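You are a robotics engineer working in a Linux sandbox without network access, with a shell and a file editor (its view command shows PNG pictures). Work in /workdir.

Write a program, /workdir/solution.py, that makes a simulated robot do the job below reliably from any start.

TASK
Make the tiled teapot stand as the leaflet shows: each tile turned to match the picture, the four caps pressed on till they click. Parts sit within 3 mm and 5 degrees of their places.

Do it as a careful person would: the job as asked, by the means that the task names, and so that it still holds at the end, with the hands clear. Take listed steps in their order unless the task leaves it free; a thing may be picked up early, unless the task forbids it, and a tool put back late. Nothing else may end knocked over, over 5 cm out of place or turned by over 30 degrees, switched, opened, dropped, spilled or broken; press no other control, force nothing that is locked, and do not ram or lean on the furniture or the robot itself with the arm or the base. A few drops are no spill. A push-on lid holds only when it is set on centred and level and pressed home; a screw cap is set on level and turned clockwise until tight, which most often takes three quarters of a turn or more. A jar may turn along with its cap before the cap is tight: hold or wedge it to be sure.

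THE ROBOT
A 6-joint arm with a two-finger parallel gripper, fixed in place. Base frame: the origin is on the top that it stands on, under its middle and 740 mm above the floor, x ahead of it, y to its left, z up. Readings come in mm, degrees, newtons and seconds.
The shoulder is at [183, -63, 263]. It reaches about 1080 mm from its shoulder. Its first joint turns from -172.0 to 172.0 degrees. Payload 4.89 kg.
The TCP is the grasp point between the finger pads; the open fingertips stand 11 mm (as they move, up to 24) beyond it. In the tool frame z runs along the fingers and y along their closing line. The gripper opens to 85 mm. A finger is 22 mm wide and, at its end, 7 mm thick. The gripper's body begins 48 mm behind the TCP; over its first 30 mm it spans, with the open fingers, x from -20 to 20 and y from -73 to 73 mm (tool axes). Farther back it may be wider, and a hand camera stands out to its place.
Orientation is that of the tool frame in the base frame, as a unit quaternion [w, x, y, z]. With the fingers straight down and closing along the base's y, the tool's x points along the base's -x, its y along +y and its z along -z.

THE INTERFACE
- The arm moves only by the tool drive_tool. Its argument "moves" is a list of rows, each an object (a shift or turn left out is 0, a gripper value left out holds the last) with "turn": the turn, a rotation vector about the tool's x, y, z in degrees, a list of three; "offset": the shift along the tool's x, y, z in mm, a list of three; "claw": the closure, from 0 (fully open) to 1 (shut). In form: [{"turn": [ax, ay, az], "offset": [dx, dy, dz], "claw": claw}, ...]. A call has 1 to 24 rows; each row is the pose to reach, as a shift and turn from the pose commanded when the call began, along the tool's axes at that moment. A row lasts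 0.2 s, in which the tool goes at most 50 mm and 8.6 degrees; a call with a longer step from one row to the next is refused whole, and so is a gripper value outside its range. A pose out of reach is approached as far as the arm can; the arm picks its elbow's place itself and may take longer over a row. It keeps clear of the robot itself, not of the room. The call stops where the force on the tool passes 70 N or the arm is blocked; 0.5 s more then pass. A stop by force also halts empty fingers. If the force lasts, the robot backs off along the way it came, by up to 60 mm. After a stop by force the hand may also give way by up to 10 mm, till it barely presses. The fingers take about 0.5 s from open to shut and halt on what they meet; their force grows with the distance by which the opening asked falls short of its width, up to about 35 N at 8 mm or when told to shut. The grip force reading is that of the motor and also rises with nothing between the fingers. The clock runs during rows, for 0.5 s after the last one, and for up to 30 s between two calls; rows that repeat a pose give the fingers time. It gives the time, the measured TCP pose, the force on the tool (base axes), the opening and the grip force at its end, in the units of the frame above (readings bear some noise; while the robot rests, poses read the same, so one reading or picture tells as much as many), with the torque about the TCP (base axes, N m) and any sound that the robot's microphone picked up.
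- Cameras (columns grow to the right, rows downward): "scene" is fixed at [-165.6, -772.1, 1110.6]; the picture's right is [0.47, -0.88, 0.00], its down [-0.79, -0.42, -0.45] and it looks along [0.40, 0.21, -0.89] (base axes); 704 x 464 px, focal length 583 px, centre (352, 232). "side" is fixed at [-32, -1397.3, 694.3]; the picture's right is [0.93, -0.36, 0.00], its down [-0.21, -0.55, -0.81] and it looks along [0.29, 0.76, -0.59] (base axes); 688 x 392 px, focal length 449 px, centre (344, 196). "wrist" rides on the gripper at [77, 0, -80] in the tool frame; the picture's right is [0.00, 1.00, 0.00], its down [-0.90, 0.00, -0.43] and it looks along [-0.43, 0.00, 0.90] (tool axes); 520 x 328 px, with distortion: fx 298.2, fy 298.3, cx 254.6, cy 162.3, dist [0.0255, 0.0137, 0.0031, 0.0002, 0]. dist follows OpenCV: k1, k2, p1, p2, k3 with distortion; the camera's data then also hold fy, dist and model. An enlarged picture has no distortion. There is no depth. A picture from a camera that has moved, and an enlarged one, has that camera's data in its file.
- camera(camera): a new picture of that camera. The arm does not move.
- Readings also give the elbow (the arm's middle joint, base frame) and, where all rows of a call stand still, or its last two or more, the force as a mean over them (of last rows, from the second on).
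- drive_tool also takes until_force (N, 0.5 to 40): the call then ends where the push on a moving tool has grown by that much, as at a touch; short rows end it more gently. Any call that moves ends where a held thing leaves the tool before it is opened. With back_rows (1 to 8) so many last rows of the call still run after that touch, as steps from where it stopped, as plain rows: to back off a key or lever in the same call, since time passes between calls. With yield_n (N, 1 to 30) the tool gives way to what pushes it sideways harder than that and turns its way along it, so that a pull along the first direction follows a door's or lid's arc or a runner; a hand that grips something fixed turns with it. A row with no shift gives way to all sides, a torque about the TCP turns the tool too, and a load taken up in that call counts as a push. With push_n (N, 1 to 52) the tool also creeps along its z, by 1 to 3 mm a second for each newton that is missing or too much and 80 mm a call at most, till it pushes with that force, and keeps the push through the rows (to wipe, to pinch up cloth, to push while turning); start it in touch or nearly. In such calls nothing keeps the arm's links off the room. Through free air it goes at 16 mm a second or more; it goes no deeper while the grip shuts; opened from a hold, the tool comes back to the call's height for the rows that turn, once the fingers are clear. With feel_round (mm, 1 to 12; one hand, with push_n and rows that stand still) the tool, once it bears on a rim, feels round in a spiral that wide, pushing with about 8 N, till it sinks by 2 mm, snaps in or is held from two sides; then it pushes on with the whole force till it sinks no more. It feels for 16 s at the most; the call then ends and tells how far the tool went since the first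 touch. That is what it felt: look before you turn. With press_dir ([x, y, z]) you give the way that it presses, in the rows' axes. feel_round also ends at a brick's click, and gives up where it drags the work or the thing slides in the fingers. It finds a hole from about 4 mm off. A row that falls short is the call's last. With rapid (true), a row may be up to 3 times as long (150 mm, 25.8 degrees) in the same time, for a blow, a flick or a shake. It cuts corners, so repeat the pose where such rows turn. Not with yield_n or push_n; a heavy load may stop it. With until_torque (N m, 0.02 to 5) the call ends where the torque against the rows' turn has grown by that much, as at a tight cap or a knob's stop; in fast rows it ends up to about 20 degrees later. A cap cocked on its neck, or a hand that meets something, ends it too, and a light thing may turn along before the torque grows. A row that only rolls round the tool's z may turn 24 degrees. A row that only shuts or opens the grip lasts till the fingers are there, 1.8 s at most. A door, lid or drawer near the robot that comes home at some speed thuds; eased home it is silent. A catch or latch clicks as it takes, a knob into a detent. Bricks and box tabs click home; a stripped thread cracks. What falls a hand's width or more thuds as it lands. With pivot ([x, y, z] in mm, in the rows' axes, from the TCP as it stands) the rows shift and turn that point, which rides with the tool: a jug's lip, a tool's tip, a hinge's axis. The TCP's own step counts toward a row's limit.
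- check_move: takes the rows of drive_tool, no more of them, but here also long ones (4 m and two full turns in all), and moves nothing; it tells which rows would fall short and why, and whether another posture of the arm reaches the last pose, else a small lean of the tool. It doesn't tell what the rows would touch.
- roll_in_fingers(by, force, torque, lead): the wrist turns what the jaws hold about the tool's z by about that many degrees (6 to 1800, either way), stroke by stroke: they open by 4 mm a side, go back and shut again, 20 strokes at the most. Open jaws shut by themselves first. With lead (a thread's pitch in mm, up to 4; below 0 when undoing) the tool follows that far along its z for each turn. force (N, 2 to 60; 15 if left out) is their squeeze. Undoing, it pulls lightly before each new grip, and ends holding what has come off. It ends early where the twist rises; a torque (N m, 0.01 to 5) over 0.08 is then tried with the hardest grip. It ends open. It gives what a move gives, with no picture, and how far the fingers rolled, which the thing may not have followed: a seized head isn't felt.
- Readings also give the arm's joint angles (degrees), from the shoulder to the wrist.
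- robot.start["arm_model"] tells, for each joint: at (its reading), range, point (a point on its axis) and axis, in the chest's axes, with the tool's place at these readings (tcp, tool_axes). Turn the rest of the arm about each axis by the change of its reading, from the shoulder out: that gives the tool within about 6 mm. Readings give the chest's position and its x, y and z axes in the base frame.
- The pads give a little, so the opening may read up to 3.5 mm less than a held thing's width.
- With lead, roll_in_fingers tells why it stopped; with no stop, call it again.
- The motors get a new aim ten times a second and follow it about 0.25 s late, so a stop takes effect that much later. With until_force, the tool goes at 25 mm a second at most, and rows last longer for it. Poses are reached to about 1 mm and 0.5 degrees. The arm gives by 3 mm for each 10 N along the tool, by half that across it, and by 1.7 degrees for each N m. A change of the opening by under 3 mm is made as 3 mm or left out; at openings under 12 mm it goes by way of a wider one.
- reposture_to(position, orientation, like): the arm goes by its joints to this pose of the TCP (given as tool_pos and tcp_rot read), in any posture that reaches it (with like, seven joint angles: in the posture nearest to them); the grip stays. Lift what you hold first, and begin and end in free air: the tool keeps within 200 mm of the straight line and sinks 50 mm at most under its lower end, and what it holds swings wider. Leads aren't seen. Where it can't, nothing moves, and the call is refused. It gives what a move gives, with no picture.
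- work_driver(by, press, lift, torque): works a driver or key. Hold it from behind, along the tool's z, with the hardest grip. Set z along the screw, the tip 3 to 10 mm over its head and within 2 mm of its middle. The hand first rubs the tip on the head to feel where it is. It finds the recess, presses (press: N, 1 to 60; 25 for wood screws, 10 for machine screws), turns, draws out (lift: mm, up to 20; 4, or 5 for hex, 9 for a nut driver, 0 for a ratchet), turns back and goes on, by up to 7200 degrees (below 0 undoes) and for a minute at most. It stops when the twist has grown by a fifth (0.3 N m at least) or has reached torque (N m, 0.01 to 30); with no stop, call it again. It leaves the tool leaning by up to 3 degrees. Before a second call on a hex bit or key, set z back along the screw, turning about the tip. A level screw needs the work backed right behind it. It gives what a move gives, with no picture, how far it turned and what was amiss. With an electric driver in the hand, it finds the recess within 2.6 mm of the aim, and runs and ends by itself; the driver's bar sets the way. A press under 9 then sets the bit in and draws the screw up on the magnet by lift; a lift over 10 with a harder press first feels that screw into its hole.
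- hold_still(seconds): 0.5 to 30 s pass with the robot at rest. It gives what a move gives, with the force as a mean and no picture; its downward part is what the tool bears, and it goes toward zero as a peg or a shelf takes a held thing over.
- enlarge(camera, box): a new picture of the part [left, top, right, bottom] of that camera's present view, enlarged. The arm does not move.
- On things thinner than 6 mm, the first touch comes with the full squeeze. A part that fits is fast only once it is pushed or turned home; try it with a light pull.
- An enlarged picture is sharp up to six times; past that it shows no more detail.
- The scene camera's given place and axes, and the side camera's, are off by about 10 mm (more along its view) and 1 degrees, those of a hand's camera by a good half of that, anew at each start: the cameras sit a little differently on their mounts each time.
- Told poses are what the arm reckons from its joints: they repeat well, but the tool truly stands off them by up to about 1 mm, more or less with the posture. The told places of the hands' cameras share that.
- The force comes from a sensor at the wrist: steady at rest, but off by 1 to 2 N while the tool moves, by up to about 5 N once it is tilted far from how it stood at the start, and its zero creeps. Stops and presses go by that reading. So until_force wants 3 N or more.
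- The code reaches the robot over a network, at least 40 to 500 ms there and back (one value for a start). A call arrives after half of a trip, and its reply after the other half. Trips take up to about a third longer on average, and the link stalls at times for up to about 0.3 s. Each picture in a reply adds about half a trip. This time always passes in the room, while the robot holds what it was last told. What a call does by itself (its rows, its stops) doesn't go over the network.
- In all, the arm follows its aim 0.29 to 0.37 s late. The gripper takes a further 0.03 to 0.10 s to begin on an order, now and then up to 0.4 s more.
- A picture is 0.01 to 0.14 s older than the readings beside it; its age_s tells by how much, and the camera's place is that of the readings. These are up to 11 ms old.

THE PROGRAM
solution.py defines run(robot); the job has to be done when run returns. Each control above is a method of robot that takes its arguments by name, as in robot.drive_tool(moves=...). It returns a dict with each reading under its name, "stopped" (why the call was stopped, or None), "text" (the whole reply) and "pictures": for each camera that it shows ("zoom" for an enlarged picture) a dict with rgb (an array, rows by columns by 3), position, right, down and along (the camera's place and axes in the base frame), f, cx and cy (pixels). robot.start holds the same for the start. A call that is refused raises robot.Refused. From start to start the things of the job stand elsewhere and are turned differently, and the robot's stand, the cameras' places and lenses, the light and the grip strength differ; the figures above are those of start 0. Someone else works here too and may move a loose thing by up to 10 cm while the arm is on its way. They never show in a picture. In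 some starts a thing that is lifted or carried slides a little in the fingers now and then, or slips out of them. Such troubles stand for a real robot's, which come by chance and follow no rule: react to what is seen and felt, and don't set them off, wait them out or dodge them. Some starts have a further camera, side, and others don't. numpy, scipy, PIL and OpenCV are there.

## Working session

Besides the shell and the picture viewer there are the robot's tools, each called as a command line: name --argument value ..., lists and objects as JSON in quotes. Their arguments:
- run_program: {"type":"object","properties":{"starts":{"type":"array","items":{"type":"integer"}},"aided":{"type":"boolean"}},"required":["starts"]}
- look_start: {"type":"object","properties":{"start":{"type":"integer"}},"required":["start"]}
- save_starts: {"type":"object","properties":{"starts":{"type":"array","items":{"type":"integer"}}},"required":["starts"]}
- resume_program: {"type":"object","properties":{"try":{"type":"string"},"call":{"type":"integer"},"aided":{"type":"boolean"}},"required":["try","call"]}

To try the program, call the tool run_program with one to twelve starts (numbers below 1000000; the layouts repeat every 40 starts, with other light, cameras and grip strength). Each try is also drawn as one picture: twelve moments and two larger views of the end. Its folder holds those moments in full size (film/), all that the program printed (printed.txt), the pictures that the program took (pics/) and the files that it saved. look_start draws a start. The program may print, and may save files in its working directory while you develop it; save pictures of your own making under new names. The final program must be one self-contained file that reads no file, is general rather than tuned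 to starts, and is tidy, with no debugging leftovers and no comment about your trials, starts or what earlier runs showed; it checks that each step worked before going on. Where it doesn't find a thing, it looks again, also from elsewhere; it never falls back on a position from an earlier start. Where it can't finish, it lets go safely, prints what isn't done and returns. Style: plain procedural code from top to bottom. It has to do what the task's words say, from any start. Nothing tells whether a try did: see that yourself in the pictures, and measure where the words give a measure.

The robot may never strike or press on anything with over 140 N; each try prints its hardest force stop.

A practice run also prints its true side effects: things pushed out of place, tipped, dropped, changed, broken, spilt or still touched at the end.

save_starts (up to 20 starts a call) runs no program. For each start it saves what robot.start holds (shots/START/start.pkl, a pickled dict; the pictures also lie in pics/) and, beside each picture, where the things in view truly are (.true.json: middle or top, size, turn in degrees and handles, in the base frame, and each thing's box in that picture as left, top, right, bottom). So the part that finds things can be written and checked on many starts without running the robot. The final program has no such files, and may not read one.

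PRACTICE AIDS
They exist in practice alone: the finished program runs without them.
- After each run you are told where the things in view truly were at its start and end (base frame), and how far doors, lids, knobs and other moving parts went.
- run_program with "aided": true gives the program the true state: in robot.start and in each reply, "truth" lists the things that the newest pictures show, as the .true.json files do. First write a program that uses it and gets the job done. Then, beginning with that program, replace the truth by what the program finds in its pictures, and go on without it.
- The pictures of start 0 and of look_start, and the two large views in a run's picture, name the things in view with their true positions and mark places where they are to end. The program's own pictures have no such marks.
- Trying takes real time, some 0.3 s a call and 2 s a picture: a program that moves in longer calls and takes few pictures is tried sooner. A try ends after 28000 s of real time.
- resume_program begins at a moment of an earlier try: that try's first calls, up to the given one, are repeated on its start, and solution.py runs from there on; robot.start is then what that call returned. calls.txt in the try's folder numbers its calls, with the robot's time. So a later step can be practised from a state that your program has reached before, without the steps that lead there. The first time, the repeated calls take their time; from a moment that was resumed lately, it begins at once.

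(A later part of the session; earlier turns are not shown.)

```bash
cd /workdir && cat src/6_handle.py
```

```text
# ---------------------------------------------------------------- picking up and setting down

def lying_frame(kind, T):
    """The frame of a loose part that has the most upright of its axes for z."""
    if kind == "cap":
        T = pose(*T[:3, 3], rz=bearing(T[:2, 2])) @ pose(ry=tilt(T))
        turns = [pose(ry=angle) for angle in (0, -90, 180)]
    else:
        turns = [pose(rx=angle) for angle in (0, 90, 180, 270)]
    frame = min((T @ turn for turn in turns), key=tilt)
    return pose(*T[:3, 3], rz=heading(frame)) if tilt(frame) < (8 if kind == "cap" else 2) else frame


def grasp_pose(kind, T, frame, pitch):
    """The tool pose that grips a part at T across the y axis of a frame on it, and the width."""
    half = np.abs((inv(frame) @ T)[:3, :3]).round() @ half_size(kind)
    if kind == "cap":
        half = np.where(np.abs((inv(frame) @ T)[:3, 2]) > 0.7, CAP_HALF, half_size(kind)[0])
    # A rail that is not a lower one is held by its top alone.
    below = 6 - half[2] if kind == "rail" and tilt(T) > 45 else half[2] - 2
    slope = np.radians(abs(pitch))
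    aside = 11 * np.cos(slope)
    if kind == "cap" and pitch:
        aside = min(aside, (below * np.cos(slope) - 1) / np.sin(slope))
    low_corner = np.array([-11 * np.sign(pitch), 0, tip_reach(2 * half[1])])
    # A rail is held so far off its middle that the camera sees one of its ends.
    along = 93 - (arm.camera_mount @ arm.camera_fix)[0, 3] if kind == "rail" else 0
    grasp = frame @ pose(along - aside * np.sign(pitch), 0, -below, rx=180) @ pose(ry=pitch) @ pose(*-low_corner)
    too_low = max(0, 1.5 - fingertips(grasp, 2 * half[1])[:, 2].min())
    return pose(*frame[:3, 2] * too_low / frame[2, 2]) @ grasp, 2 * half[1]


def fingertips(T, width):
    """The outer corners of the fingertips, opened a little from this width."""
    return apply(T, box_corners((-11, -width / 2 - 10, tip_reach(width)), (11, width / 2 + 10, tip_reach(width))))


def edge_map(kind, T, view):
    """Where a view shows edges of things other than the part at T."""
    scale = project(view, T[:3, 3])[1]
    shades = cv2.GaussianBlur(np.log(view.rgb + 15), (0, 0), 0.6 * scale)
    steepness = length(np.dstack(np.gradient(shades, axis=(0, 1)))) * scale
    bare = SimpleNamespace(**{**vars(view), "clear": view.clear.copy()})
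    for corner in box_corners((-1.5, -1.5, 0), (1.5, 1.5, 0)):
        hide(bare, shell(kind, T) + corner)
    return np.float32(steepness > 0.13) * bare.clear


def under_fingers(frame, width):
    """Points in the plane of a frame on which the fingers come down to grip something this wide."""
    across = width / 2 + np.arange(1, 14)
    return apply(frame, np.dstack(np.meshgrid(np.arange(-13, 14), np.r_[across, -across], 0)))


def clutter(frame, width, views, edge_maps):
    """The share of the ground under the open fingers that is crossed by edges of other things."""
    ground = under_fingers(frame, width)
    return np.mean([sample(edges, project(view, ground)[0]) for view, edges in zip(views, edge_maps)])


def seats(place, grip, width):
    """The poses in the base's frame in which a part that is held like this can be put in."""
    # With the camera over the stand, a cap is seen against the table, not against the wood.
    yaw = bearing((room.base - room.base @ place.pose)[:2, 3]) if place.kind == "cap" else present_yaw()
    found = []
    for turn in range(0, 360, place.symmetry):
        seat = place.pose @ pose(rz=turn)
        T = pose(*place.entry) @ seat @ inv(grip)
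        if tilt(T) > 155 and (place.closing is None or abs(T[place.closing, 1]) > 0.9):
            found.append((abs(wrap(yaw_and_lean(room.base @ T)[0] - yaw)), turn, seat, room.base @ T))
    for _, _, seat, T in sorted(found):
        if all(can_be_at(T @ pose(rz=turn), width + 10) for turn in (-3, 3)):
            yield seat


def on_the_stand(points):
    """Whether any of the points lies in a pin or in a part that is fitted."""
    points = apply(inv(room.base), points)
    return bool(((length(np.abs(points[..., :2]) - PIN_AT) < 5) & (points[..., 2] < 37)).any()) or any(
        box_distance(apply(inv(place.seen), points), -half_size(place.kind), half_size(place.kind)).min() < 0.5
        for place in room.places if place.seen is not None)


def grasp_plans(place, T, views):
    """Ways to grip a part, the best first: the tool pose, the width, how the tool has to stand
    to set the part down, and whether the grip lets it go straight to its place."""
    kind, frame = place.kind, lying_frame(place.kind, T)
    edge_maps = [edge_map(kind, T, view) for view in views]
    turn_over = upset(T, place) > 50
    on_side = abs(tilt(T) - 90) < 45
    # Close to the robot's shoulder, a part can be put in only with the tool leaning away from it.
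    lean = 10 * np.ceil(max(0, 197 - reach_of(apply(room.base, place.pose[:3, 3] + place.entry))) / 38)
    plans = []
    for turn, shift in product(range(0, 360, 180 if kind == "rail" or on_side else 15 if kind == "cap" else 90),
                               {"rail": (0, 25, -25), "cap": (0, 6, -6)}.get(kind, (0, 12, -12, 24, -24))):
        turned = frame @ pose(rz=turn) @ pose(shift)
        grasp, width = grasp_pose(kind, T, turned, 0)
        cost = 200 * clutter(turned, width, views, edge_maps) + 10 * (inv(turned) @ grasp)[2, 3]
        cost += 300 * on_the_stand(under_fingers(grasp @ pose(z=tip_reach(width)), width))
        cost += 200 * sum(apart(grasp, other) < 5 and abs(grasp[:3, 1] @ other[:3, 1]) > 0.9 for other in room.blocked)
        cost += abs(wrap(heading(turned) - present_yaw())) / 40 + (30 + abs(shift) if shift else 0)
        for pitch in (0,) if shift else (0, 10, -10, 20, -20, 30, -30, 40, 50):
            grasp, width = grasp_pose(kind, T, turned, pitch)
            tight = max(0, 15 - hand_room(grasp, width + 9))
            plans.append((cost + tight + abs(pitch) + 100, grasp, width, pose(ry=pitch), False))
            if not turn_over and abs(pitch) == lean and not shift:
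                plans.append((cost + tight, grasp, width, pose(ry=pitch), True))
            elif turn_over and pitch == (50 if kind == "cap" else 0):
                for stance in [pose(ry=-33)] if kind == "cap" else [pose(rx=50), pose(rx=-50)]:
                    if upset(pose(rx=180) @ stance @ inv(grasp) @ T, place) < upset(T, place) - 30:
                        plans.append((cost + tight, grasp, width, stance, False))
    for cost, grasp, width, stance, direct in sorted(plans, key=lambda plan: plan[0]):
        if hand_height(grasp) > 2 and can_be_at(grasp, width + 9):
            if not direct or next(seats(place, inv(grasp) @ T, width), None) is not None:
                log("plan cost", cost, "yaw", yaw_and_lean(grasp)[0], "lean", 180 - tilt(grasp), "stance", numbers(stance)[3:], direct, "room", hand_room(grasp, width + 9))  # DEV
                yield grasp, width, stance, direct


def hold(width):
    """Drives the fingers to this opening and waits for them."""
    move(arm.aim, width=width)


def sits_in_fingers():
    """Measures how the part sits in the fingers. False if it is gone, or has slid beyond telling.

    One picture gives a tile's whole pose, but that of a plain part only while it stays as it was gripped.
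    """
    DEV.tag = "held"  # DEV
    held = arm.held
    slack = {"rail": (4, 0.1, 0.1, 0.1, 0.6, 0.1), "cap": (2, 2, 0.1, 0.5, 0.5, 0)}.get(held.kind, (6, 6, 6, 9, 9, 9))
    view = take_view(shell(held.kind, arm.tool @ held.grip), 10, of_held=True)
    expected = arm.tool @ held.grip
    for reach in (2.5, 6, 12) if held.kind in TILES else (2.5,):
        T, quality = measure(held.kind, expected, [view], reach, slack)
        log("held", numbers(inv(arm.tool) @ T @ inv(expected) @ arm.tool)[3:], (inv(arm.tool) @ T)[:3, 3] - held.grip[:3, 3], "at", (inv(arm.tool) @ T)[:3, 3], "q", quality, "w", arm.width, dev_truth(held.kind, T)); dev_mark(held.kind, T)  # DEV
        if quality > 0.7 if held.kind in TILES else quality > 0.5 and shifted(held.kind, T, expected) < 2:
            held.grip = inv(arm.tool) @ T
            return True
    return False


def pick_up(place, T, views):
    """Picks up the part at T. Returns whether it is held so that it can go to its place."""
    kind, up = place.kind, lying_frame(place.kind, T)[:3, 2]
    for grasp, width, stance, direct in grasp_plans(place, T, views):
        if travel(above(grasp, 45, up), width + 9, [grasp]):
            break
    else:
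        raise Trouble(f"the {kind} is out of the hand's reach")

    DEV.tag = "pregrasp"  # DEV
    now, quality = measure(kind, T, [take_view(shell(kind, T), 10)], 3, (2, 2, 0.5, 0.3, 0.3, 1))
    log("pregrasp", numbers(inv(T) @ now), quality); dev_mark(kind, now)  # DEV
    if quality < 0.5 or apart(now, T) > 2.5:
        raise Trouble(f"the {kind} is no longer where it was seen")
    grasp = pose(*(now - T)[:2, 3]) @ grasp
    move(above(grasp, 18, up), step=15)
    if feel_towards(grasp, step=3) > 1:
        room.blocked.append(grasp)
        move(above(grasp, 30, up), step=15)
        raise Trouble(f"the fingers met something on their way round the {kind}")

    hold(max(0, width - 14))
    log("gripped", arm.width, "of", width, "force", arm.force, numbers(inv(grasp) @ arm.tool))  # DEV
    if not -4.5 < arm.width - width < 2:
        hold(width + 9)
        raise Trouble(f"the fingers missed the {kind}")
    grip = inv(arm.tool) @ now
    arm.held = SimpleNamespace(kind=kind, width=width, stance=stance, grip=pose(y=-grip[1, 3]) @ grip)
    if feel_towards(above(grasp, 40), 10, 4) or not sits_in_fingers():
        feel_towards(grasp, 4, 4)
        release()
        raise Trouble(f"the {kind} did not come up cleanly")
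    room.hints = [hint for hint in room.hints if not covers(kind, T, hint.pose[:3, 3], 8)]
    return direct and wrist_side() == arm.side


def release(way=UP):
    """Opens the fingers just enough and draws them away."""
    held, arm.held = arm.held, None
    hold(held.width + 6)
    move(pose(*30 * way) @ arm.aim, step=10)


def set_down():
    """Sets the held part down on the bare table, to be picked up anew."""
    held = arm.held
    middle = free_spot(60 if held.kind in TILES else 125)
    for yaw in yaws_near(present_yaw()):
        T = downward(middle, yaw) @ held.stance
        T = pose(*middle - (T @ held.grip)[:3, 3]) @ T
        T = pose(z=-np.r_[shell(held.kind, T @ held.grip), fingertips(T, held.width)][:, 2].min()) @ T
        if hand_height(T) > -20 and hand_room(T, held.width) > 20 and travel(pose(z=30) @ T, None, [T]):
            break
    else:
        raise Trouble("the free place on the table is out of reach")
    feel_towards(pose(z=-6) @ T, 4, 3)
    log("set down", arm.tool[2, 3] - T[2, 3], numbers(arm.tool @ held.grip)[:3], tilt(arm.tool @ held.grip))  # DEV
    add_hint(held.kind, at_height(arm.tool @ held.grip, 8), 1.5)
    release(-T[:3, 2])


def fetch(place):
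    """Gets a part for a place into the hand, by way of the bare table if it lies badly."""
    for _ in range(6):
        if pick_up(place, *find_part(place)):
            return
        set_down()
    raise Trouble(f"no {place.kind} could be turned the right way up")


# ---------------------------------------------------------------- putting parts in

def check_base():
    """Looks whether the base still stands where it did, and measures it anew if not."""
    T, quality = measure("base", room.base, corner_views(square_yaw()), 3, (2, 2, 0, 0, 0, 1))
    log("base check", numbers(inv(room.base) @ T)[[0, 1, 5]], quality); dev_mark("base", T)  # DEV
    if quality < 0.5 or shifted("base", T, room.base) > 1.2:
        measure_base(12 if quality < 0.5 else 4)


def take_side(place):
    """Puts the wrist beyond the tool for a place too near the robot for the elbow to fold up for it.

    The arm's small errors change with the side, so the base is then measured anew.
    """
    side = 1 if reach_of(apply(room.base, place.pose[:3, 3])) - half_size(place.kind)[0] > 295 else -1
    if side != arm.side:
        arm.side = side
        measure_base(4)


def line_up(goal, lift):
    """Holds the part this high over its goal, approaching anew if the arm lands badly."""
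    grip = arm.held.grip
    T = pose(z=lift) @ goal @ inv(grip)
    ends = np.outer((-1, 1), half_size(arm.held.kind) * (1, 1, 0))
    for attempt in range(3):
        move(pose(2, 2, 3) @ T @ pose(rz=1.2 + 0.1 * attempt), T, T)
        off = (apply(arm.tool @ grip, ends) - apply(goal, ends))[:, :2]
        if length(off).max() < 0.65:
            break
    log("lined up", attempt, off.ravel())  # DEV


def lower(place, goal):
    """Lowers the held part towards its goal, feeling round for the pins if it bears on them.

    Returns whether it has gone in. One that has slid onto a pin is not pulled off again.
    """
    def height():
        return (arm.tool @ arm.held.grip - goal)[2, 3]

    line_up(goal, place.lift)
    feel_towards(pose(z=-place.lift - (0 if place.entry[2] else 2.5)) @ arm.aim)
    log("lowered", numbers(inv(goal) @ arm.tool @ arm.held.grip), "F", arm.force, arm.reply["wrist_torque"])  # DEV
    gone_in = 4.5 if place.kind in TILES else place.lift - 8.5
    for width in () if place.kind in TILES else (1.5, 3):
        if height() > gone_in:
            push_down(8, feel_round=width)
            log("felt round", numbers(inv(goal) @ arm.tool @ arm.held.grip), "F", arm.force, arm.reply["wrist_torque"])  # DEV
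    if height() < -1:
        move(pose(z=-height()) @ arm.aim)
    return height() < gone_in and apart(arm.tool @ arm.held.grip, goal) < 6


def slot_middle(place):
    """How far the middle of the gap that a tile goes into lies off its place, along y."""
    sides = [other.seen[1, 3] + np.sign(place.pose[1, 3] - other.pose[1, 3]) * half_size(other.kind)[1]
             for other in room.places if other.seen is not None
             and 1 < abs(other.pose[1, 3] - place.pose[1, 3]) < 50
             and abs(other.pose[0, 3] - place.pose[0, 3]) < half_size(other.kind)[0]]
    return np.mean(sides) - place.pose[1, 3] if place.kind in TILES and len(sides) == 2 else 0.0


def put_in(place):
    """Lowers the held part into its place and lets go of it there."""
    check_base()
    for attempt, dy in enumerate((0, 0.6, -0.6, 0, 1.1, -1.1) if place.kind in TILES else (0, 0, 0, 0)):
        if attempt == 3:
            measure_base(3)
        for seat in seats(place, arm.held.grip, arm.held.width):
            home = room.base @ pose(y=dy + slot_middle(place)) @ seat
            goal = pose(*room.base[:3, :3] @ place.entry) @ home
            T = goal @ inv(arm.held.grip)
            if travel(pose(z=40) @ T, None, [T]):
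                break
        else:
            raise Trouble(f"the arm cannot bring the {place.kind} to its place like this")
        if not sits_in_fingers():
            raise Trouble(f"the {place.kind} has slid in the fingers")
        if lower(place, goal):
            if place.kind == "border tile" and place.entry[0]:
                move(pose(z=1) @ arm.aim)
                feel_towards(pose(*(home - goal)[:2, 3]) @ arm.aim)
            release()
            return
        move(pose(z=12) @ arm.aim, step=6)
    raise Trouble(f"the {place.kind} does not go into its place")


def fingertips_to(point, yaws):
    """Brings the shut fingertips to a point in the base's frame, as upright as the arm can."""
    point = apply(room.base, point)
    axis = np.cross(UP, unit(to_easy_reach(point)))
    yaws = sorted(heading(room.base) + np.array(yaws), key=lambda yaw: abs(wrap(yaw - present_yaw())))
    for lean, skew, yaw in product((0, 4, 8, 13, 19), (0, 10, -10), yaws):
        T = downward(point + 0.14 * lean * UP, yaw + skew, lean * axis) @ pose(z=-tip_reach(0))
        if travel(T, 0, [pose(z=-20) @ T]):
            return
    raise Trouble("the fingertips cannot get to the stand")


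def measure_placed(place, views):
    """The pose in the base's frame at which the views show the part in a place, or None."""
    slack = (5, 5, 0.2, 1, 1, 4) if place.kind in TILES else (0.3, 0.1, 0.1, 0, 0, 0.05)
    guesses = [room.base @ pose(x) @ place.pose for x in np.unique(np.linspace(0, place.entry[0], 3))]
    T, quality = max((measure(place.kind, T, views, 4, slack) for T in guesses), key=lambda fit: fit[1])
    log("placed", place.kind, (inv(room.base) @ T - place.pose)[:3, 3], numbers(inv(room.base @ place.pose) @ T)[3:], "q", quality); dev_mark(place.kind, T)  # DEV
    return inv(room.base) @ T if quality > (0.6 if place.kind in TILES else 0.45) else None


def look_at_placed(place):
    """Looks closely at the tile or rail in a place. Returns its pose in the base's frame, or None."""
    DEV.tag = "placed"  # DEV
    home = room.base @ place.pose
    yaw = present_yaw() if place.kind in TILES else bearing((home - room.base)[:2, 3])
    for turn in (0, 50, -50):
        if look_at(home[:3, 3], 190, yaws_near(yaw + turn)):
            view = take_view(shell(place.kind, home), 18)
            seen = measure_placed(place, [view if place.kind in TILES else without_fitted(view)])
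            if seen is not None:
                return seen
    return None


def sticks_out(place, seen):
    """Whether a part is a tile that is in the way of an upper rail that is still to come."""
    sides = [np.sign(other.pose[0, 3]) for other in room.places if other.kind == "rail" and other.seen is None]
    return place.kind in TILES and any((shell(place.kind, seen)[:, 0] * side).max() > 72.7 for side in sides)


def sits_well(place, seen):
    if seen is None or sticks_out(place, seen):
        return False
    off = numbers(inv(place.pose) @ seen)
    return length(off[:3]) < 2.4 and length(off[3:]) < 4


def push_tile_in(place, seen):
    """Pushes a tile along the lower rails, from its outer side, up to its place."""
    out = np.sign(place.pose[0, 3])
    start = seen[0, 3] + out * (TILE_HALF + FINGER_HALF + 3)
    fingertips_to((start, seen[1, 3], 38), (0, 180))
    if feel_towards(pose(z=-19) @ arm.aim, step=4) > 2:
        raise Trouble("the fingertips met something beside the tile")
    way = (out * (71.9 + FINGER_HALF) - start) * room.base[:3, 0]
    short = feel_towards(pose(*way) @ arm.aim, 8, 3)
    log("pushed, short", short, arm.force, (inv(room.base) @ arm.tool)[:3, 3])  # DEV
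    move(pose(*-4 * unit(way)) @ arm.aim, pose(*-4 * unit(way) + 25 * UP) @ arm.aim)


def press_rail(place):
    """Presses a rail down, end by end, till both ends are felt to be at their height."""
    heights = [np.inf]
    for end in (-55, 55) * 3:
        fingertips_to(apply(place.pose, (end, 0, 0)) + 36 * UP, heading(place.pose) + np.array([0, 180]))
        heights.append(feel_towards(pose(z=-36) @ arm.aim, 10, 3) - half_size("rail")[2])
        log("rail top", tip_height(), heights[-1], arm.force)  # DEV
        if heights[-1] > 3:     # its shoulder bears on the rail below, and has to be rubbed off it
            way = -0.05 * end * (room.base @ place.pose)[:3, 0]
            move(pose(z=-3) @ arm.aim, pose(*way - 4 * UP) @ arm.aim, step=1)
        move(pose(z=20) @ arm.aim)
        if np.abs(heights[-2:]).max() < 1.6:
            return
    raise Trouble("the rail does not lie flat in its place")


def press_cap(place):
    """Presses a cap down on its pin, harder and harder, till it clicks."""
    for _ in range(2):
        if arm.clicks:
            return
        fingertips_to(place.pose[:3, 3] + 22 * UP, range(0, 360, 45))
        if not 5 < feel_towards(pose(z=-22) @ arm.aim, 4) < 12:
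            raise Trouble("the cap is not felt on its pin")
        log("cap top", tip_height(), arm.force)  # DEV
        for force in (18, 30, 42, 52):
            if not arm.clicks:
                push_down(force)
                log("pressed", force, tip_height(), arm.force)  # DEV
        move(pose(z=45) @ arm.aim, step=10)
    if not arm.clicks:
        raise Trouble("the cap does not click")


def settle(place):
    """Brings the part that is in a place fully home, and makes sure that it is."""
    place.seen = None
    add_hint(place.kind, room.base @ place.pose, 3)
    if place.kind == "cap":
        press_cap(place)
    if place.kind == "rail":
        press_rail(place)
        check_base()
    for _ in range(4):
        seen = place.pose if place.kind == "cap" else look_at_placed(place)
        if sits_well(place, seen):
            place.seen = seen
            room.hints = [hint for hint in room.hints if apart(hint.pose, room.base @ seen) > 10]
            return
        if seen is None or not sticks_out(place, seen):
            break
        push_tile_in(place, seen)
    raise Trouble(f"the {place.kind} does not sit in its place")


def review():
    """Looks over the tiles that are in, and settles any that has shifted."""
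    DEV.tag = "review"  # DEV
    check_base()
    views = [take_view(shell("base", room.base)) for yaw in square_yaw() + np.array([0, 180])
             if look_at(apply(room.base, 27 * UP), 250, yaws_near(yaw))]
    for place in room.places:
        if place.kind in TILES and place.seen is not None and not sits_well(place, measure_placed(place, views)):
            settle(place)
```

```bash
cd /workdir && cat src/7_main.py
```

```text
# ---------------------------------------------------------------- the job

def leaflet_places():
    """The parts' places in the base's frame, in the leaflet's order.

    A part is let go of at its place plus entry, after coming straight down by lift.
    closing is the axis along which there is room for the fingers.
    """
    def place(kind, T, symmetry, lift, closing=None, entry=(0, 0, 0)):
        return SimpleNamespace(kind=kind, pose=T, symmetry=symmetry, lift=lift, closing=closing,
                               entry=np.array(entry, float), seen=None)

    rail_z, tile_z, cap_z = BASE_TOP + 7, BASE_TOP + TILE_THICK / 2, BASE_TOP + 14 + CAP_HALF
    places = [place("rail", pose(0, y, rail_z), 180, 27) for y in (-PIN_AT, PIN_AT)]
    places.append(place("flower tile", pose(z=tile_z), 90, 18))
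    for turn, out in ((90, 0), (270, 0), (0, 1), (180, -1)):
        places.append(place("border tile", pose(rz=turn) @ pose(TILE_PITCH, 0, tile_z), 360, 18,
                            abs(out), (3 * out, 0, 0)))
    for turn, out in ((0, 1), (90, -1), (180, -1), (270, 1)):
        places.append(place("corner tile", pose(rz=turn) @ pose(TILE_PITCH, TILE_PITCH, tile_z), 360, 18,
                            0, (18 * out, 0, 0)))
    places += [place("rail", pose(x, 0, rail_z, rz=90) @ pose(rx=180), 180, 14, entry=(0, 0, 6.5))
               for x in (-PIN_AT, PIN_AT)]
    return places + [place("cap", pose(rz=turn) @ pose(PIN_AT, PIN_AT, cap_z), 15, 15.5) for turn in range(0, 360, 90)]


def begin(robot):
    """Takes in the first readings. The scene camera is aimed at the middle of the work area."""
    start = robot.start
    arm.robot, arm.chest, arm.held = robot, start["chest position"], None
    arm.model = {name: np.array(value, float) for name, value in start["arm_model"].items()}
    arm.hub, arm.side, arm.clicks, arm.adrift = arm.model["point"][0][:2], 1, 0, False
    note(start)
    arm.aim, arm.camera_fix = arm.tool, np.eye(4)
    arm.lens = as_view(start["pictures"]["wrist"])
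    arm.camera_mount, arm.pictures = inv(arm.tool) @ arm.lens.told, 1
    eye, along = (np.array(start["pictures"]["scene"][key]) for key in ("position", "along"))
    room.middle = eye - along * eye[2] / along[2]
    room.leaflet, room.base, room.known, room.surveys, room.hints, room.blocked = None, None, False, 0, [], []
    room.places = leaflet_places()


def let_go():
    """Ends a step that went wrong with an empty hand."""
    if arm.held:
        note(arm.robot.hold_still(seconds=1))
        if arm.width > arm.held.width - 5:
            set_down()
        else:
            add_hint(arm.held.kind, at_height(arm.tool @ arm.held.grip, 10), 3)
            arm.held = None


def next_step(wary):
    """Does the next thing that the leaflet asks for. Returns False when nothing is left."""
    let_go()
    if not room.known:
        views = survey()
        find_base_and_leaflet(views)
        calibrate()
        room.leaflet = measure("leaflet", room.leaflet, views, 16, LEVEL, fine=8)[0]
        gather_hints(views)
        room.known = True
    place = next((place for place in room.places if place.seen is None), None)
    log("=====", place and place.kind, place and place.pose[:2, 3], dev_state())  # DEV
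    if wary or place is None or place.entry[2]:     # the tiles have to be right before an upper rail goes on
        review()
    if place is not None:
        take_side(place)
        fetch(place)
        arm.clicks = 0
        put_in(place)
        settle(place)
    return place is not None


def withdraw(start):
    """Takes the empty hand well clear of the stand."""
    try:
        let_go()
        if not travel(start, OPEN):
            look_at(room.middle, 430, yaws_near(present_yaw()))
    except (Trouble, arm.robot.Refused) as trouble:
        print(f"Not done: taking the hand away, as {trouble}.")


def run(robot):
    robot = DevRobot(robot)  # DEV
    begin(robot)
    start, failures, busy = arm.tool, 0, True
    dev_begin(robot)  # DEV
    while busy and failures < 8 and room.surveys < 12:
        try:
            busy, failures = next_step(failures > 1), 0
        except (Trouble, robot.Refused) as trouble:
            failures += 1
            print(f"A step failed: {trouble}.")
            log("TROUBLE", trouble)  # DEV
        finally:  # DEV
            dev_save()  # DEV
    withdraw(start)
    missing = [place.kind for place in room.places if place.seen is None]
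    print("Not done: " + ", ".join(missing or ["the last check"]) if busy else "The stand is finished.")
```

```bash
cd /workdir && cat src/5_look.py src/dev.py src/x_exp.py
```

```text
# ---------------------------------------------------------------- looking round

LEVEL = (20, 20, 0, 0, 0, 5)     # the slack of a thing that stands flat on the table
SIDEWAYS = (1, 1, 1, 0, 0, 0)    # the slack for the small errors of a single view
LYING_AT = {"rail": 14, "cap": 9, **dict.fromkeys(TILES, 20)}     # usual height of what is spotted


def yaws_near(yaw, step=30):
    return sorted(yaw + np.arange(-180, 180, step), key=lambda other: abs(other - yaw))


def present_yaw():
    return yaw_and_lean(arm.aim)[0]


def look_at(point, distance, yaws, sideways=0.0):
    """Brings the hand camera this far from a point, at the first yaw that the arm can get to."""
    in_view = apply(arm.camera_mount @ arm.camera_fix, (sideways, -0.06 * distance, distance))
    axis = np.cross(UP, unit(to_easy_reach(point)))
    for lean, yaw in sorted(product((0, 10, 20, 30), enumerate(yaws)), key=lambda way: way[0] + 2.5 * way[1][0]):
        T = downward(point, yaw[1], lean * axis) @ pose(*-in_view)
        if room.leaflet is None:
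            T = at_height(T, max(T[2, 3], SURVEY_Z))
        if hand_room(T, OPEN) > 10 and travel(T, None if arm.held else OPEN):
            return True
    return False


def survey():
    """Pictures of the whole work area from above; from other places at each call."""
    room.surveys += 1
    arm.side = 1
    DEV.tag = "survey"  # DEV
    first = bearing(arm.aim[:3, 3] - room.middle) + 17 * room.surveys
    views = []
    for radius, turns in ((400, range(0, 360, 36)), (130, range(315, 0, -90))):
        for turn in turns:
            point = apply(pose(*room.middle, rz=first + turn), (radius, 0, 0))
            if obstacle_distance(point + 70 * UP) > -40 and look_at(point, 430, yaws_near(first + turn + 180, 45)):
                views.append(take_view())
    if not views:
        raise Trouble("the hand camera cannot be brought over the table")
    return views


def find_base_and_leaflet(views):
    """Finds the base, and the leaflet on its stand, which the arm has to keep clear of.

    The base's x axis is made to point away from one who reads the leaflet.
    """
    def best_fit(kind, z, radius):
        fits = [(score, *measure(kind, at_height(T, z), views, 30, LEVEL, fine=10))
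                for score, T in spot(kind, plan_view(views, room.middle, radius, 7), 0.5)[:4]]
        score, T, quality = max(fits, key=lambda fit: fit[0] + fit[2], default=(0, None, 0))
        log(kind, [(round(float(s), 2), round(float(q), 2)) for s, _, q in fits], numbers(T) if quality else None)  # DEV
        if score + quality < 0.85:
            raise Trouble(f"the {kind} is not to be seen")
        return T

    base = best_fit("base", 0, 450)
    room.middle = base[:3, 3]
    if room.leaflet is None:
        room.leaflet = best_fit("leaflet", 6, 500)
    away = heading(room.leaflet if room.base is None else room.base)
    room.base = pose(*room.middle, rz=away + wrap(heading(base) - away, 90))


def without_fitted(view, kinds=PARTS):
    """The view with the parts of these kinds that are in the stand left out."""
    view = SimpleNamespace(**{**vars(view), "clear": view.clear.copy()})
    for place in room.places:
        if place.seen is not None and place.kind in kinds:
            hide(view, shell(place.kind, room.base @ place.seen))
    return view


def base_views(yaw, distance, aim=(0, 0), sideways=0.0):
    """A picture of the base without what is on it, or none. aim is taken from the camera's side."""
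    DEV.tag = "base"  # DEV
    point = apply(pose(*room.base[:3, 3], rz=yaw), (*aim, BASE_TOP))
    if not look_at(point, distance, yaws_near(yaw), sideways):
        return []
    return [without_fitted(take_view(shell("base", room.base), 15))]


def corner_views(yaw):
    """A picture of a corner of the base, from low enough for a held part to fall harmlessly."""
    return base_views(yaw, 175, (50, 70))


def measure_base(reach):
    """Measures the base from all four sides."""
    views = [view for yaw in square_yaw() + np.arange(0, 360, 90) for view in corner_views(yaw)]
    T, quality = measure("base", room.base, views, reach, LEVEL)
    if quality < 0.5:
        room.known = False
        raise Trouble("the base is no longer where it was seen")
    room.base = T


def calibrate():
    """Finds how the camera sits on the hand, from pictures of the base from all sides."""
    far, near, old_fix = [], [], arm.camera_fix
    for yaw in square_yaw() + np.arange(0, 360, 90):
        far += base_views(yaw, 320, sideways=-80) + base_views(yaw, 320, sideways=80)
        near += corner_views(yaw)
    for views, reach, camera_slack in ((far + near, 25, (7, 7, 7, 1, 1, 1)), (near, 1.5, (1, 1, 0, 0, 0, 0))):
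        room.base, quality = measure("base", room.base, views, reach, LEVEL, camera_slack)
        log("calibrated", numbers(room.base), quality, numbers(arm.camera_fix), len(views))  # DEV
        if quality < 0.55:
            arm.camera_fix = old_fix
            raise Trouble("the pictures of the base do not agree")


def square_yaw():
    """The yaw nearest to the present one that is square to the base."""
    return present_yaw() + wrap(heading(room.base) - present_yaw(), 90)


def spot_loose(kind, view, middle, radius):
    """Like spot, for the parts in a view that are not yet fitted."""
    view = without_fitted(view, TILES if kind in TILES else [kind])
    hide(view, shell("leaflet", room.leaflet))
    doubt = 0.3 if kind == "cap" else 0     # the stand's pins and yellow paint look like caps
    return [(score - doubt * covers("base", room.base, T[:3, 3], 12), T)
            for score, T in spot(kind, plan_view([view], middle, radius, LYING_AT[kind]), 0.6)]


def add_hint(kind, T, score):
    """Notes where a part of a kind may lie. A score of 2 is for one that has been measured."""
    rivals = [hint for hint in room.hints if hint.kind == kind and apart(hint.pose, T) < 14]
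    if all(hint.score <= score for hint in rivals):
        room.hints = [hint for hint in room.hints if all(hint is not rival for rival in rivals)]
        room.hints.append(SimpleNamespace(kind=kind, pose=T, score=score))


def gather_hints(views):
    """Notes what the survey's pictures show of loose parts and of free table."""
    room.hints = []
    wanted = {place.kind for place in room.places if place.seen is None}
    for view, kind in product(views, wanted):
        for score, T in spot_loose(kind, view, apply(camera_of(view), 400 * UP), 330):
            add_hint(kind, T, score)
    room.plan = plan_view(views, room.middle, 560, 0)


def ways_to_lie(kind):
    """The ways in which a part may lie, as poses from the rough one, with the slack of each."""
    if kind in TILES:
        return [(pose(0, 0, 0, *lean, 0) @ pose(z=-TILE_THICK / 2), (6, 6, 6, 10, 10, 8))
                for lean in [(0, 0), *disc(0, 0, 17)[::12]]]
    if kind == "rail":
        return [(pose(rx=roll), (8, 6, 6, 0.3, 3, 3)) for roll in (0, 35, 90, 180, 270, 325)]
    rolls = [(0, 0), (0, 180), *product(range(0, 360, 45), (40, 90))]
    return [(pose(rz=yaw) @ pose(ry=roll), (5, 5, 5, *[12 if roll % 180 else 2] * 2, 0)) for yaw, roll in rolls]


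def bore_facing(T, view):
    """How squarely the end of a cap at T that should have the bore faces the camera."""
    return -unit(apply(inv(T), camera_of(view)[:3, 3]))[2]


def shows_bore(T, view):
    """Whether a view shows the bore's sharp rim where a cap at T should have it."""
    T = measure("cap", T, [view], 2, SIDEWAYS)[0]
    circles = apply(T, [lifted(disc(0, 0, radius), -CAP_HALF) for radius in np.linspace(2.4, 6.4, 11)])
    shades = np.log(sample(cv2.GaussianBlur(view.rgb, (0, 0), 1), project(view, circles)[0]).mean(2) + 10)
    rim, face = (np.median(steps.max(0)) for steps in np.split(np.abs(np.diff(shades, axis=0)), [6]))
    log("   bore", rim, face, bore_facing(T, view))  # DEV
    return rim > 2.5 * face + 0.02


def measure_cap(T, views):
    """Tells the ends of a cap apart, whose outline fits T. Returns its pose and the quality."""
    ways = [measure("cap", T @ pose(rx=turn), views, 3, (3, 3, 3, 3, 3, 0), fine=1.2)[0] for turn in (0, 180)]
    with_bore = [T for T in ways if any(shows_bore(T, view) for view in views if bore_facing(T, view) > 0.3)]
    T = min(with_bore or ways, key=lambda T: max(bore_facing(T, view) for view in views))
    quality = np.mean([measure("cap", T, [view], 2, SIDEWAYS)[1] for view in views])
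    for ground in (0, BOARD_TOP):
        if abs(T[2, 2]) > 0.99 and abs(T[2, 3] - CAP_HALF - ground) < 3:
            T = pose(*T[:2, 3], ground + CAP_HALF, rx=180 * (T[2, 2] < 0))
    return T, quality


def measure_loose(kind, rough, views):
    """The pose of a loose part that best explains the views, and its quality."""
    def evidence(fit):
        return fit[1] * (sum(len(visible_edges(kind, fit[0], view)) for view in views) if kind == "rail" else 1)

    for home in (room.base @ place.pose for place in room.places if place.kind == kind == "rail"):
        if covers(kind, home, rough[:3, 3], 6) and abs(home[:3, 0] @ rough[:3, 0]) > 0.99:      # it hangs on the pins
            views = [without_fitted(view, [kind]) for view in views]
            return measure(kind, pose(z=3) @ home, views, 4, (0, 0, 3, 0, 3, 0), fine=2)
    sight = (camera_of(views[0]) - rough)[:3, 3]
    rises = (8, 16, 24) if covers("base", room.base, rough[:3, 3], 0) else (0,)
    fits = [measure(kind, pose(*rise * sight / sight[2]) @ rough @ lie, views, 6, slack)
            for rise in rises for lie, slack in ways_to_lie(kind)]
    log("   lies", [(round(tilt(T)), round(float(q), 2), round(evidence((T, q)))) for T, q in sorted(fits, key=evidence)[::-1][:7]])  # DEV
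    T, quality = max(fits, key=evidence)
    return measure_cap(T, views) if kind == "cap" else (T, quality)


def examine(kind, hint):
    """Looks closely where a part may lie. Returns its pose and the pictures, or None."""
    DEV.tag = "examine " + kind  # DEV
    yaw = present_yaw()
    if kind == "rail":
        yaw += wrap(heading(hint.pose) + 90 - yaw, 180)
    for _ in range(3 if hint.score > 0.78 else 1):
        if not look_at(hint.pose[:3, 3], 210, yaws_near(yaw), -40):
            return None
        yaw = present_yaw()
        found = spot_loose(kind, take_view(), hint.pose[:3, 3], 200)
        log("examine", kind, hint.pose[:3, 3], round(float(hint.score), 2), [(round(float(s), 2), round(apart(T, hint.pose))) for s, T in found][:5])  # DEV
        if found:
            rough = max(found, key=lambda one: one[0] - min(apart(one[1], hint.pose), 40) / 200)[1]
            views = [take_view(shell(kind, rough), 22)]
            # From one side alone, a cap's outline leaves open which way it leans.
            for turn, sideways in ((120, -40), (240, -40)) if kind == "cap" else ((0, 50),):
                if look_at(rough[:3, 3], 210, yaws_near(yaw + turn), sideways):
                    views.append(take_view(shell(kind, rough), 22))
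            T, quality = measure_loose(kind, rough, views)
            log("   ->", T[:3, 3], "yaw", heading(T), "tilt", tilt(T), "q", quality, dev_truth(kind, T)); dev_mark(kind, T); DEV.shots[-1]["rough"] = rough, len(views)  # DEV
            if quality > 0.6:
                for score, other in found:
                    if other is not rough and (score > 0.9 or apart(other, hint.pose) < 14):
                        add_hint(kind, other, score)
                return T, views
        yaw += 150 if kind == "rail" else 100
    return None


def upset(T, place):
    """By what angle a part at T has to be turned over for its place."""
    return abs(tilt(T) - tilt(place.pose))


def find_part(place):
    """Finds a loose part for a place, if possible one that lies the right way up."""
    def promise(hint):
        return hint.score if hint.score < 2 or upset(hint.pose, place) < 50 else 0.78 - upset(hint.pose, place) / 1e4

    for search in range(3):
        if search:
            gather_hints(survey())
        for _ in range(14):
            hints = [hint for hint in room.hints if hint.kind == place.kind]
            if place.kind == "rail" and search < 2:
                hints = [hint for hint in hints if hint.score != 2 or upset(hint.pose, place) < 130]
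            if not hints:
                break
            hint = max(hints, key=promise)
            room.hints = [other for other in room.hints if other is not hint]
            found = examine(place.kind, hint)
            if found:
                add_hint(place.kind, found[0], 2)
                if hint.score == 2 or upset(found[0], place) < 50:
                    return found
    raise Trouble(f"no {place.kind} is to be found")


def greenness(plan):
    return cv2.GaussianBlur(plan.shades[..., 1] - plan.shades[..., 0], (5, 5), 1.5)


def free_spot(radius):
    """Finds a place in easy reach where the table is bare for this radius, and looks at it."""
    DEV.tag = "free"  # DEV
    places, green = room.plan.places, greenness(room.plan)
    table = np.nanmedian(green[covers("base", room.base, places, 30) & ~covers("base", room.base, places, 10)])
    space = CELL * cv2.distanceTransform(np.pad(np.uint8(green > table - 0.09), 1), cv2.DIST_L2, 5)[1:-1, 1:-1]
    headroom = obstacle_distance(places.reshape(-1, 3) + 60 * UP).reshape(space.shape)
    awkward = length(to_easy_reach(places)) + length(places - room.middle) / 3
    merit = np.minimum(space, radius + 70) + 0.5 * np.minimum(headroom, 280) - 0.3 * awkward
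    merit[(space < radius) | (apply(inv(room.leaflet), places)[..., 0] > -60)] = -np.inf
    for _ in range(6):
        middle = places[np.unravel_index(merit.argmax(), merit.shape)]
        aims = apply(pose(*middle, rz=present_yaw()), [(0.4 * radius, 60, 0), (-0.4 * radius, -60, 0)])
        views = [take_view() for aim in aims if merit.max() > -np.inf and look_at(aim, 190, yaws_near(present_yaw()))]
        if views:
            plan = plan_view(views, middle, radius, 0)
            green = greenness(plan)[length(plan.places - middle) < radius]
            log("free spot", middle, table, np.nanmin(green), np.nanmedian(green))  # DEV
            if np.nanmin(green) > max(np.nanmedian(green), table - 0.05) - 0.12:
                return middle
        merit[length(places - middle) < 60] = -np.inf
    raise Trouble("there is no free place on the table")
import pickle, time, os
DEV = SimpleNamespace(shots=[], t0=time.time(), tag="", truth=None, file=None if os.environ.get("OFFLINE") else open("log.txt", "w"))
def log(*a):
    np.set_printoptions(precision=2, suppress=True, linewidth=200)
    print("[%4.0f|%3d]" % (getattr(arm, "reply", {}).get("time_s", 0), len(DEV.shots)), *[round(float(x), 2) if isinstance(x, (float, np.floating)) else x for x in a], file=DEV.file, flush=True)
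def dev_note(reply):
    known = ("time_s", "tool_pos", "tcp_rot", "ft_force", "wrist_torque", "grip_width", "grasp_force", "joint angles", "elbow", "joints allow", "chest ", "stops so far")
    extra = [l for l in reply["text"].split("\n") if not l.startswith(known) and "as much as was asked" not in l and "mean" not in l]
    if extra: log("   !!", " | ".join(extra)[:300])
def dev_shot(reply):
    p = dict(reply["pictures"]["zoom"]); p.pop("rgb"); p["jpg"] = cv2.imencode(".jpg", reply["pictures"]["zoom"]["rgb"][:, :, ::-1], [cv2.IMWRITE_JPEG_QUALITY, 95, cv2.IMWRITE_JPEG_SAMPLING_FACTOR, cv2.IMWRITE_JPEG_SAMPLING_FACTOR_444])[1]
    p.update(T=arm.tool, aim=arm.aim, width=arm.width, tag=DEV.tag, truth=reply.get("truth"), fix=getattr(arm, "camera_fix", None), gains=getattr(room, "gains", None)); DEV.shots.append(p)
def dev_save():
    pickle.dump(DEV.shots, open("shots.pkl", "wb"))
def dev_truth(kind, T):
    tr = [t for t in (DEV.shots[-1].get("truth") or []) if kind in t["name"]] if DEV.shots else []
    if not tr: return ""
    t = min(tr, key=lambda t: length(t["centre"] - T[:3, 3]))
    return "| truth off %s yaw %s tilt %s" % (np.round(T[:3, 3] - t["centre"], 1), t.get("yaw"), t.get("tilt"))
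def dev_mark(kind, T):
    if DEV.shots: DEV.shots[-1]["extra"] = (kind, T)
class DevRobot:
    def __init__(self, robot): self.robot, self.calls = robot, 0
    def __getattr__(self, name):
        thing = getattr(self.robot, name)
        if name in ("start", "Refused"): return thing
        def call(**kw):
            self.calls += 1
            return thing(**kw)
        return call
def dev_state():
    a = {k: v for k, v in vars(arm).items() if k not in ("robot", "reply", "lens")}
    a["lens"] = SimpleNamespace(**{k: v for k, v in vars(arm.lens).items() if k not in ("rgb", "light", "clear")})
    r = {k: v for k, v in vars(room).items() if k != "plan"}
    if not os.path.exists("plan.pkl"): pickle.dump(room.plan, open("plan.pkl", "wb"))
    DEV.states[arm.robot.calls] = pickle.dumps((a, r)); pickle.dump(DEV.states, open("states.pkl", "wb"))
    return "call %d" % arm.robot.calls
DEV.states = {}
def dev_resume(robot, run, call):
    a, r = pickle.loads(pickle.load(open(f"/workdir/runs/{run}/states.pkl", "rb"))[call])
    vars(arm).update(a); vars(room).update(r); room.plan = pickle.load(open(f"/workdir/runs/{run}/plan.pkl", "rb"))
    arm.robot = DevRobot(robot); arm.robot.calls = call; note(arm.robot.hold_still(seconds=0.5))
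def tip_height(): return arm.tool[2, 3] - tip_reach(0)
DEV.resume = None
def dev_begin(robot):
    if DEV.resume: dev_resume(robot.robot, *DEV.resume)
_begin = begin
def begin(robot):
    if DEV.resume:
        robot = SimpleNamespace(start=pickle.load(open("/workdir/shots/%d/start.pkl" % (int(DEV.resume[0].split("start")[1]) % 40), "rb")))
    _begin(robot)
DEV.resume = ("021_start17", 776)
def run(robot):
    robot = DevRobot(robot); begin(robot); dev_begin(robot)
    try:
        arm.aim = arm.tool; P = arm.tool.copy()
        def look():
            move(pose(z=45) @ P, step=10)
            take_view(P[None, :3, 3] - 30 * UP, 14)
            print([(t["name"], t["centre"], t["tilt"]) for t in DEV.shots[-1]["truth"] if "cap" in t["name"]])
        look()
        for k in range(3):
            move(pose(z=10) @ P, step=10); feel_towards(pose(z=-10) @ P, 4); print("top", tip_height(), arm.force, arm.clicks, arm.width)
            push_down(18); print("pushed", tip_height(), arm.force, arm.clicks, arm.reply["stopped"], arm.width)
            look()
    finally:
        dev_save()
```

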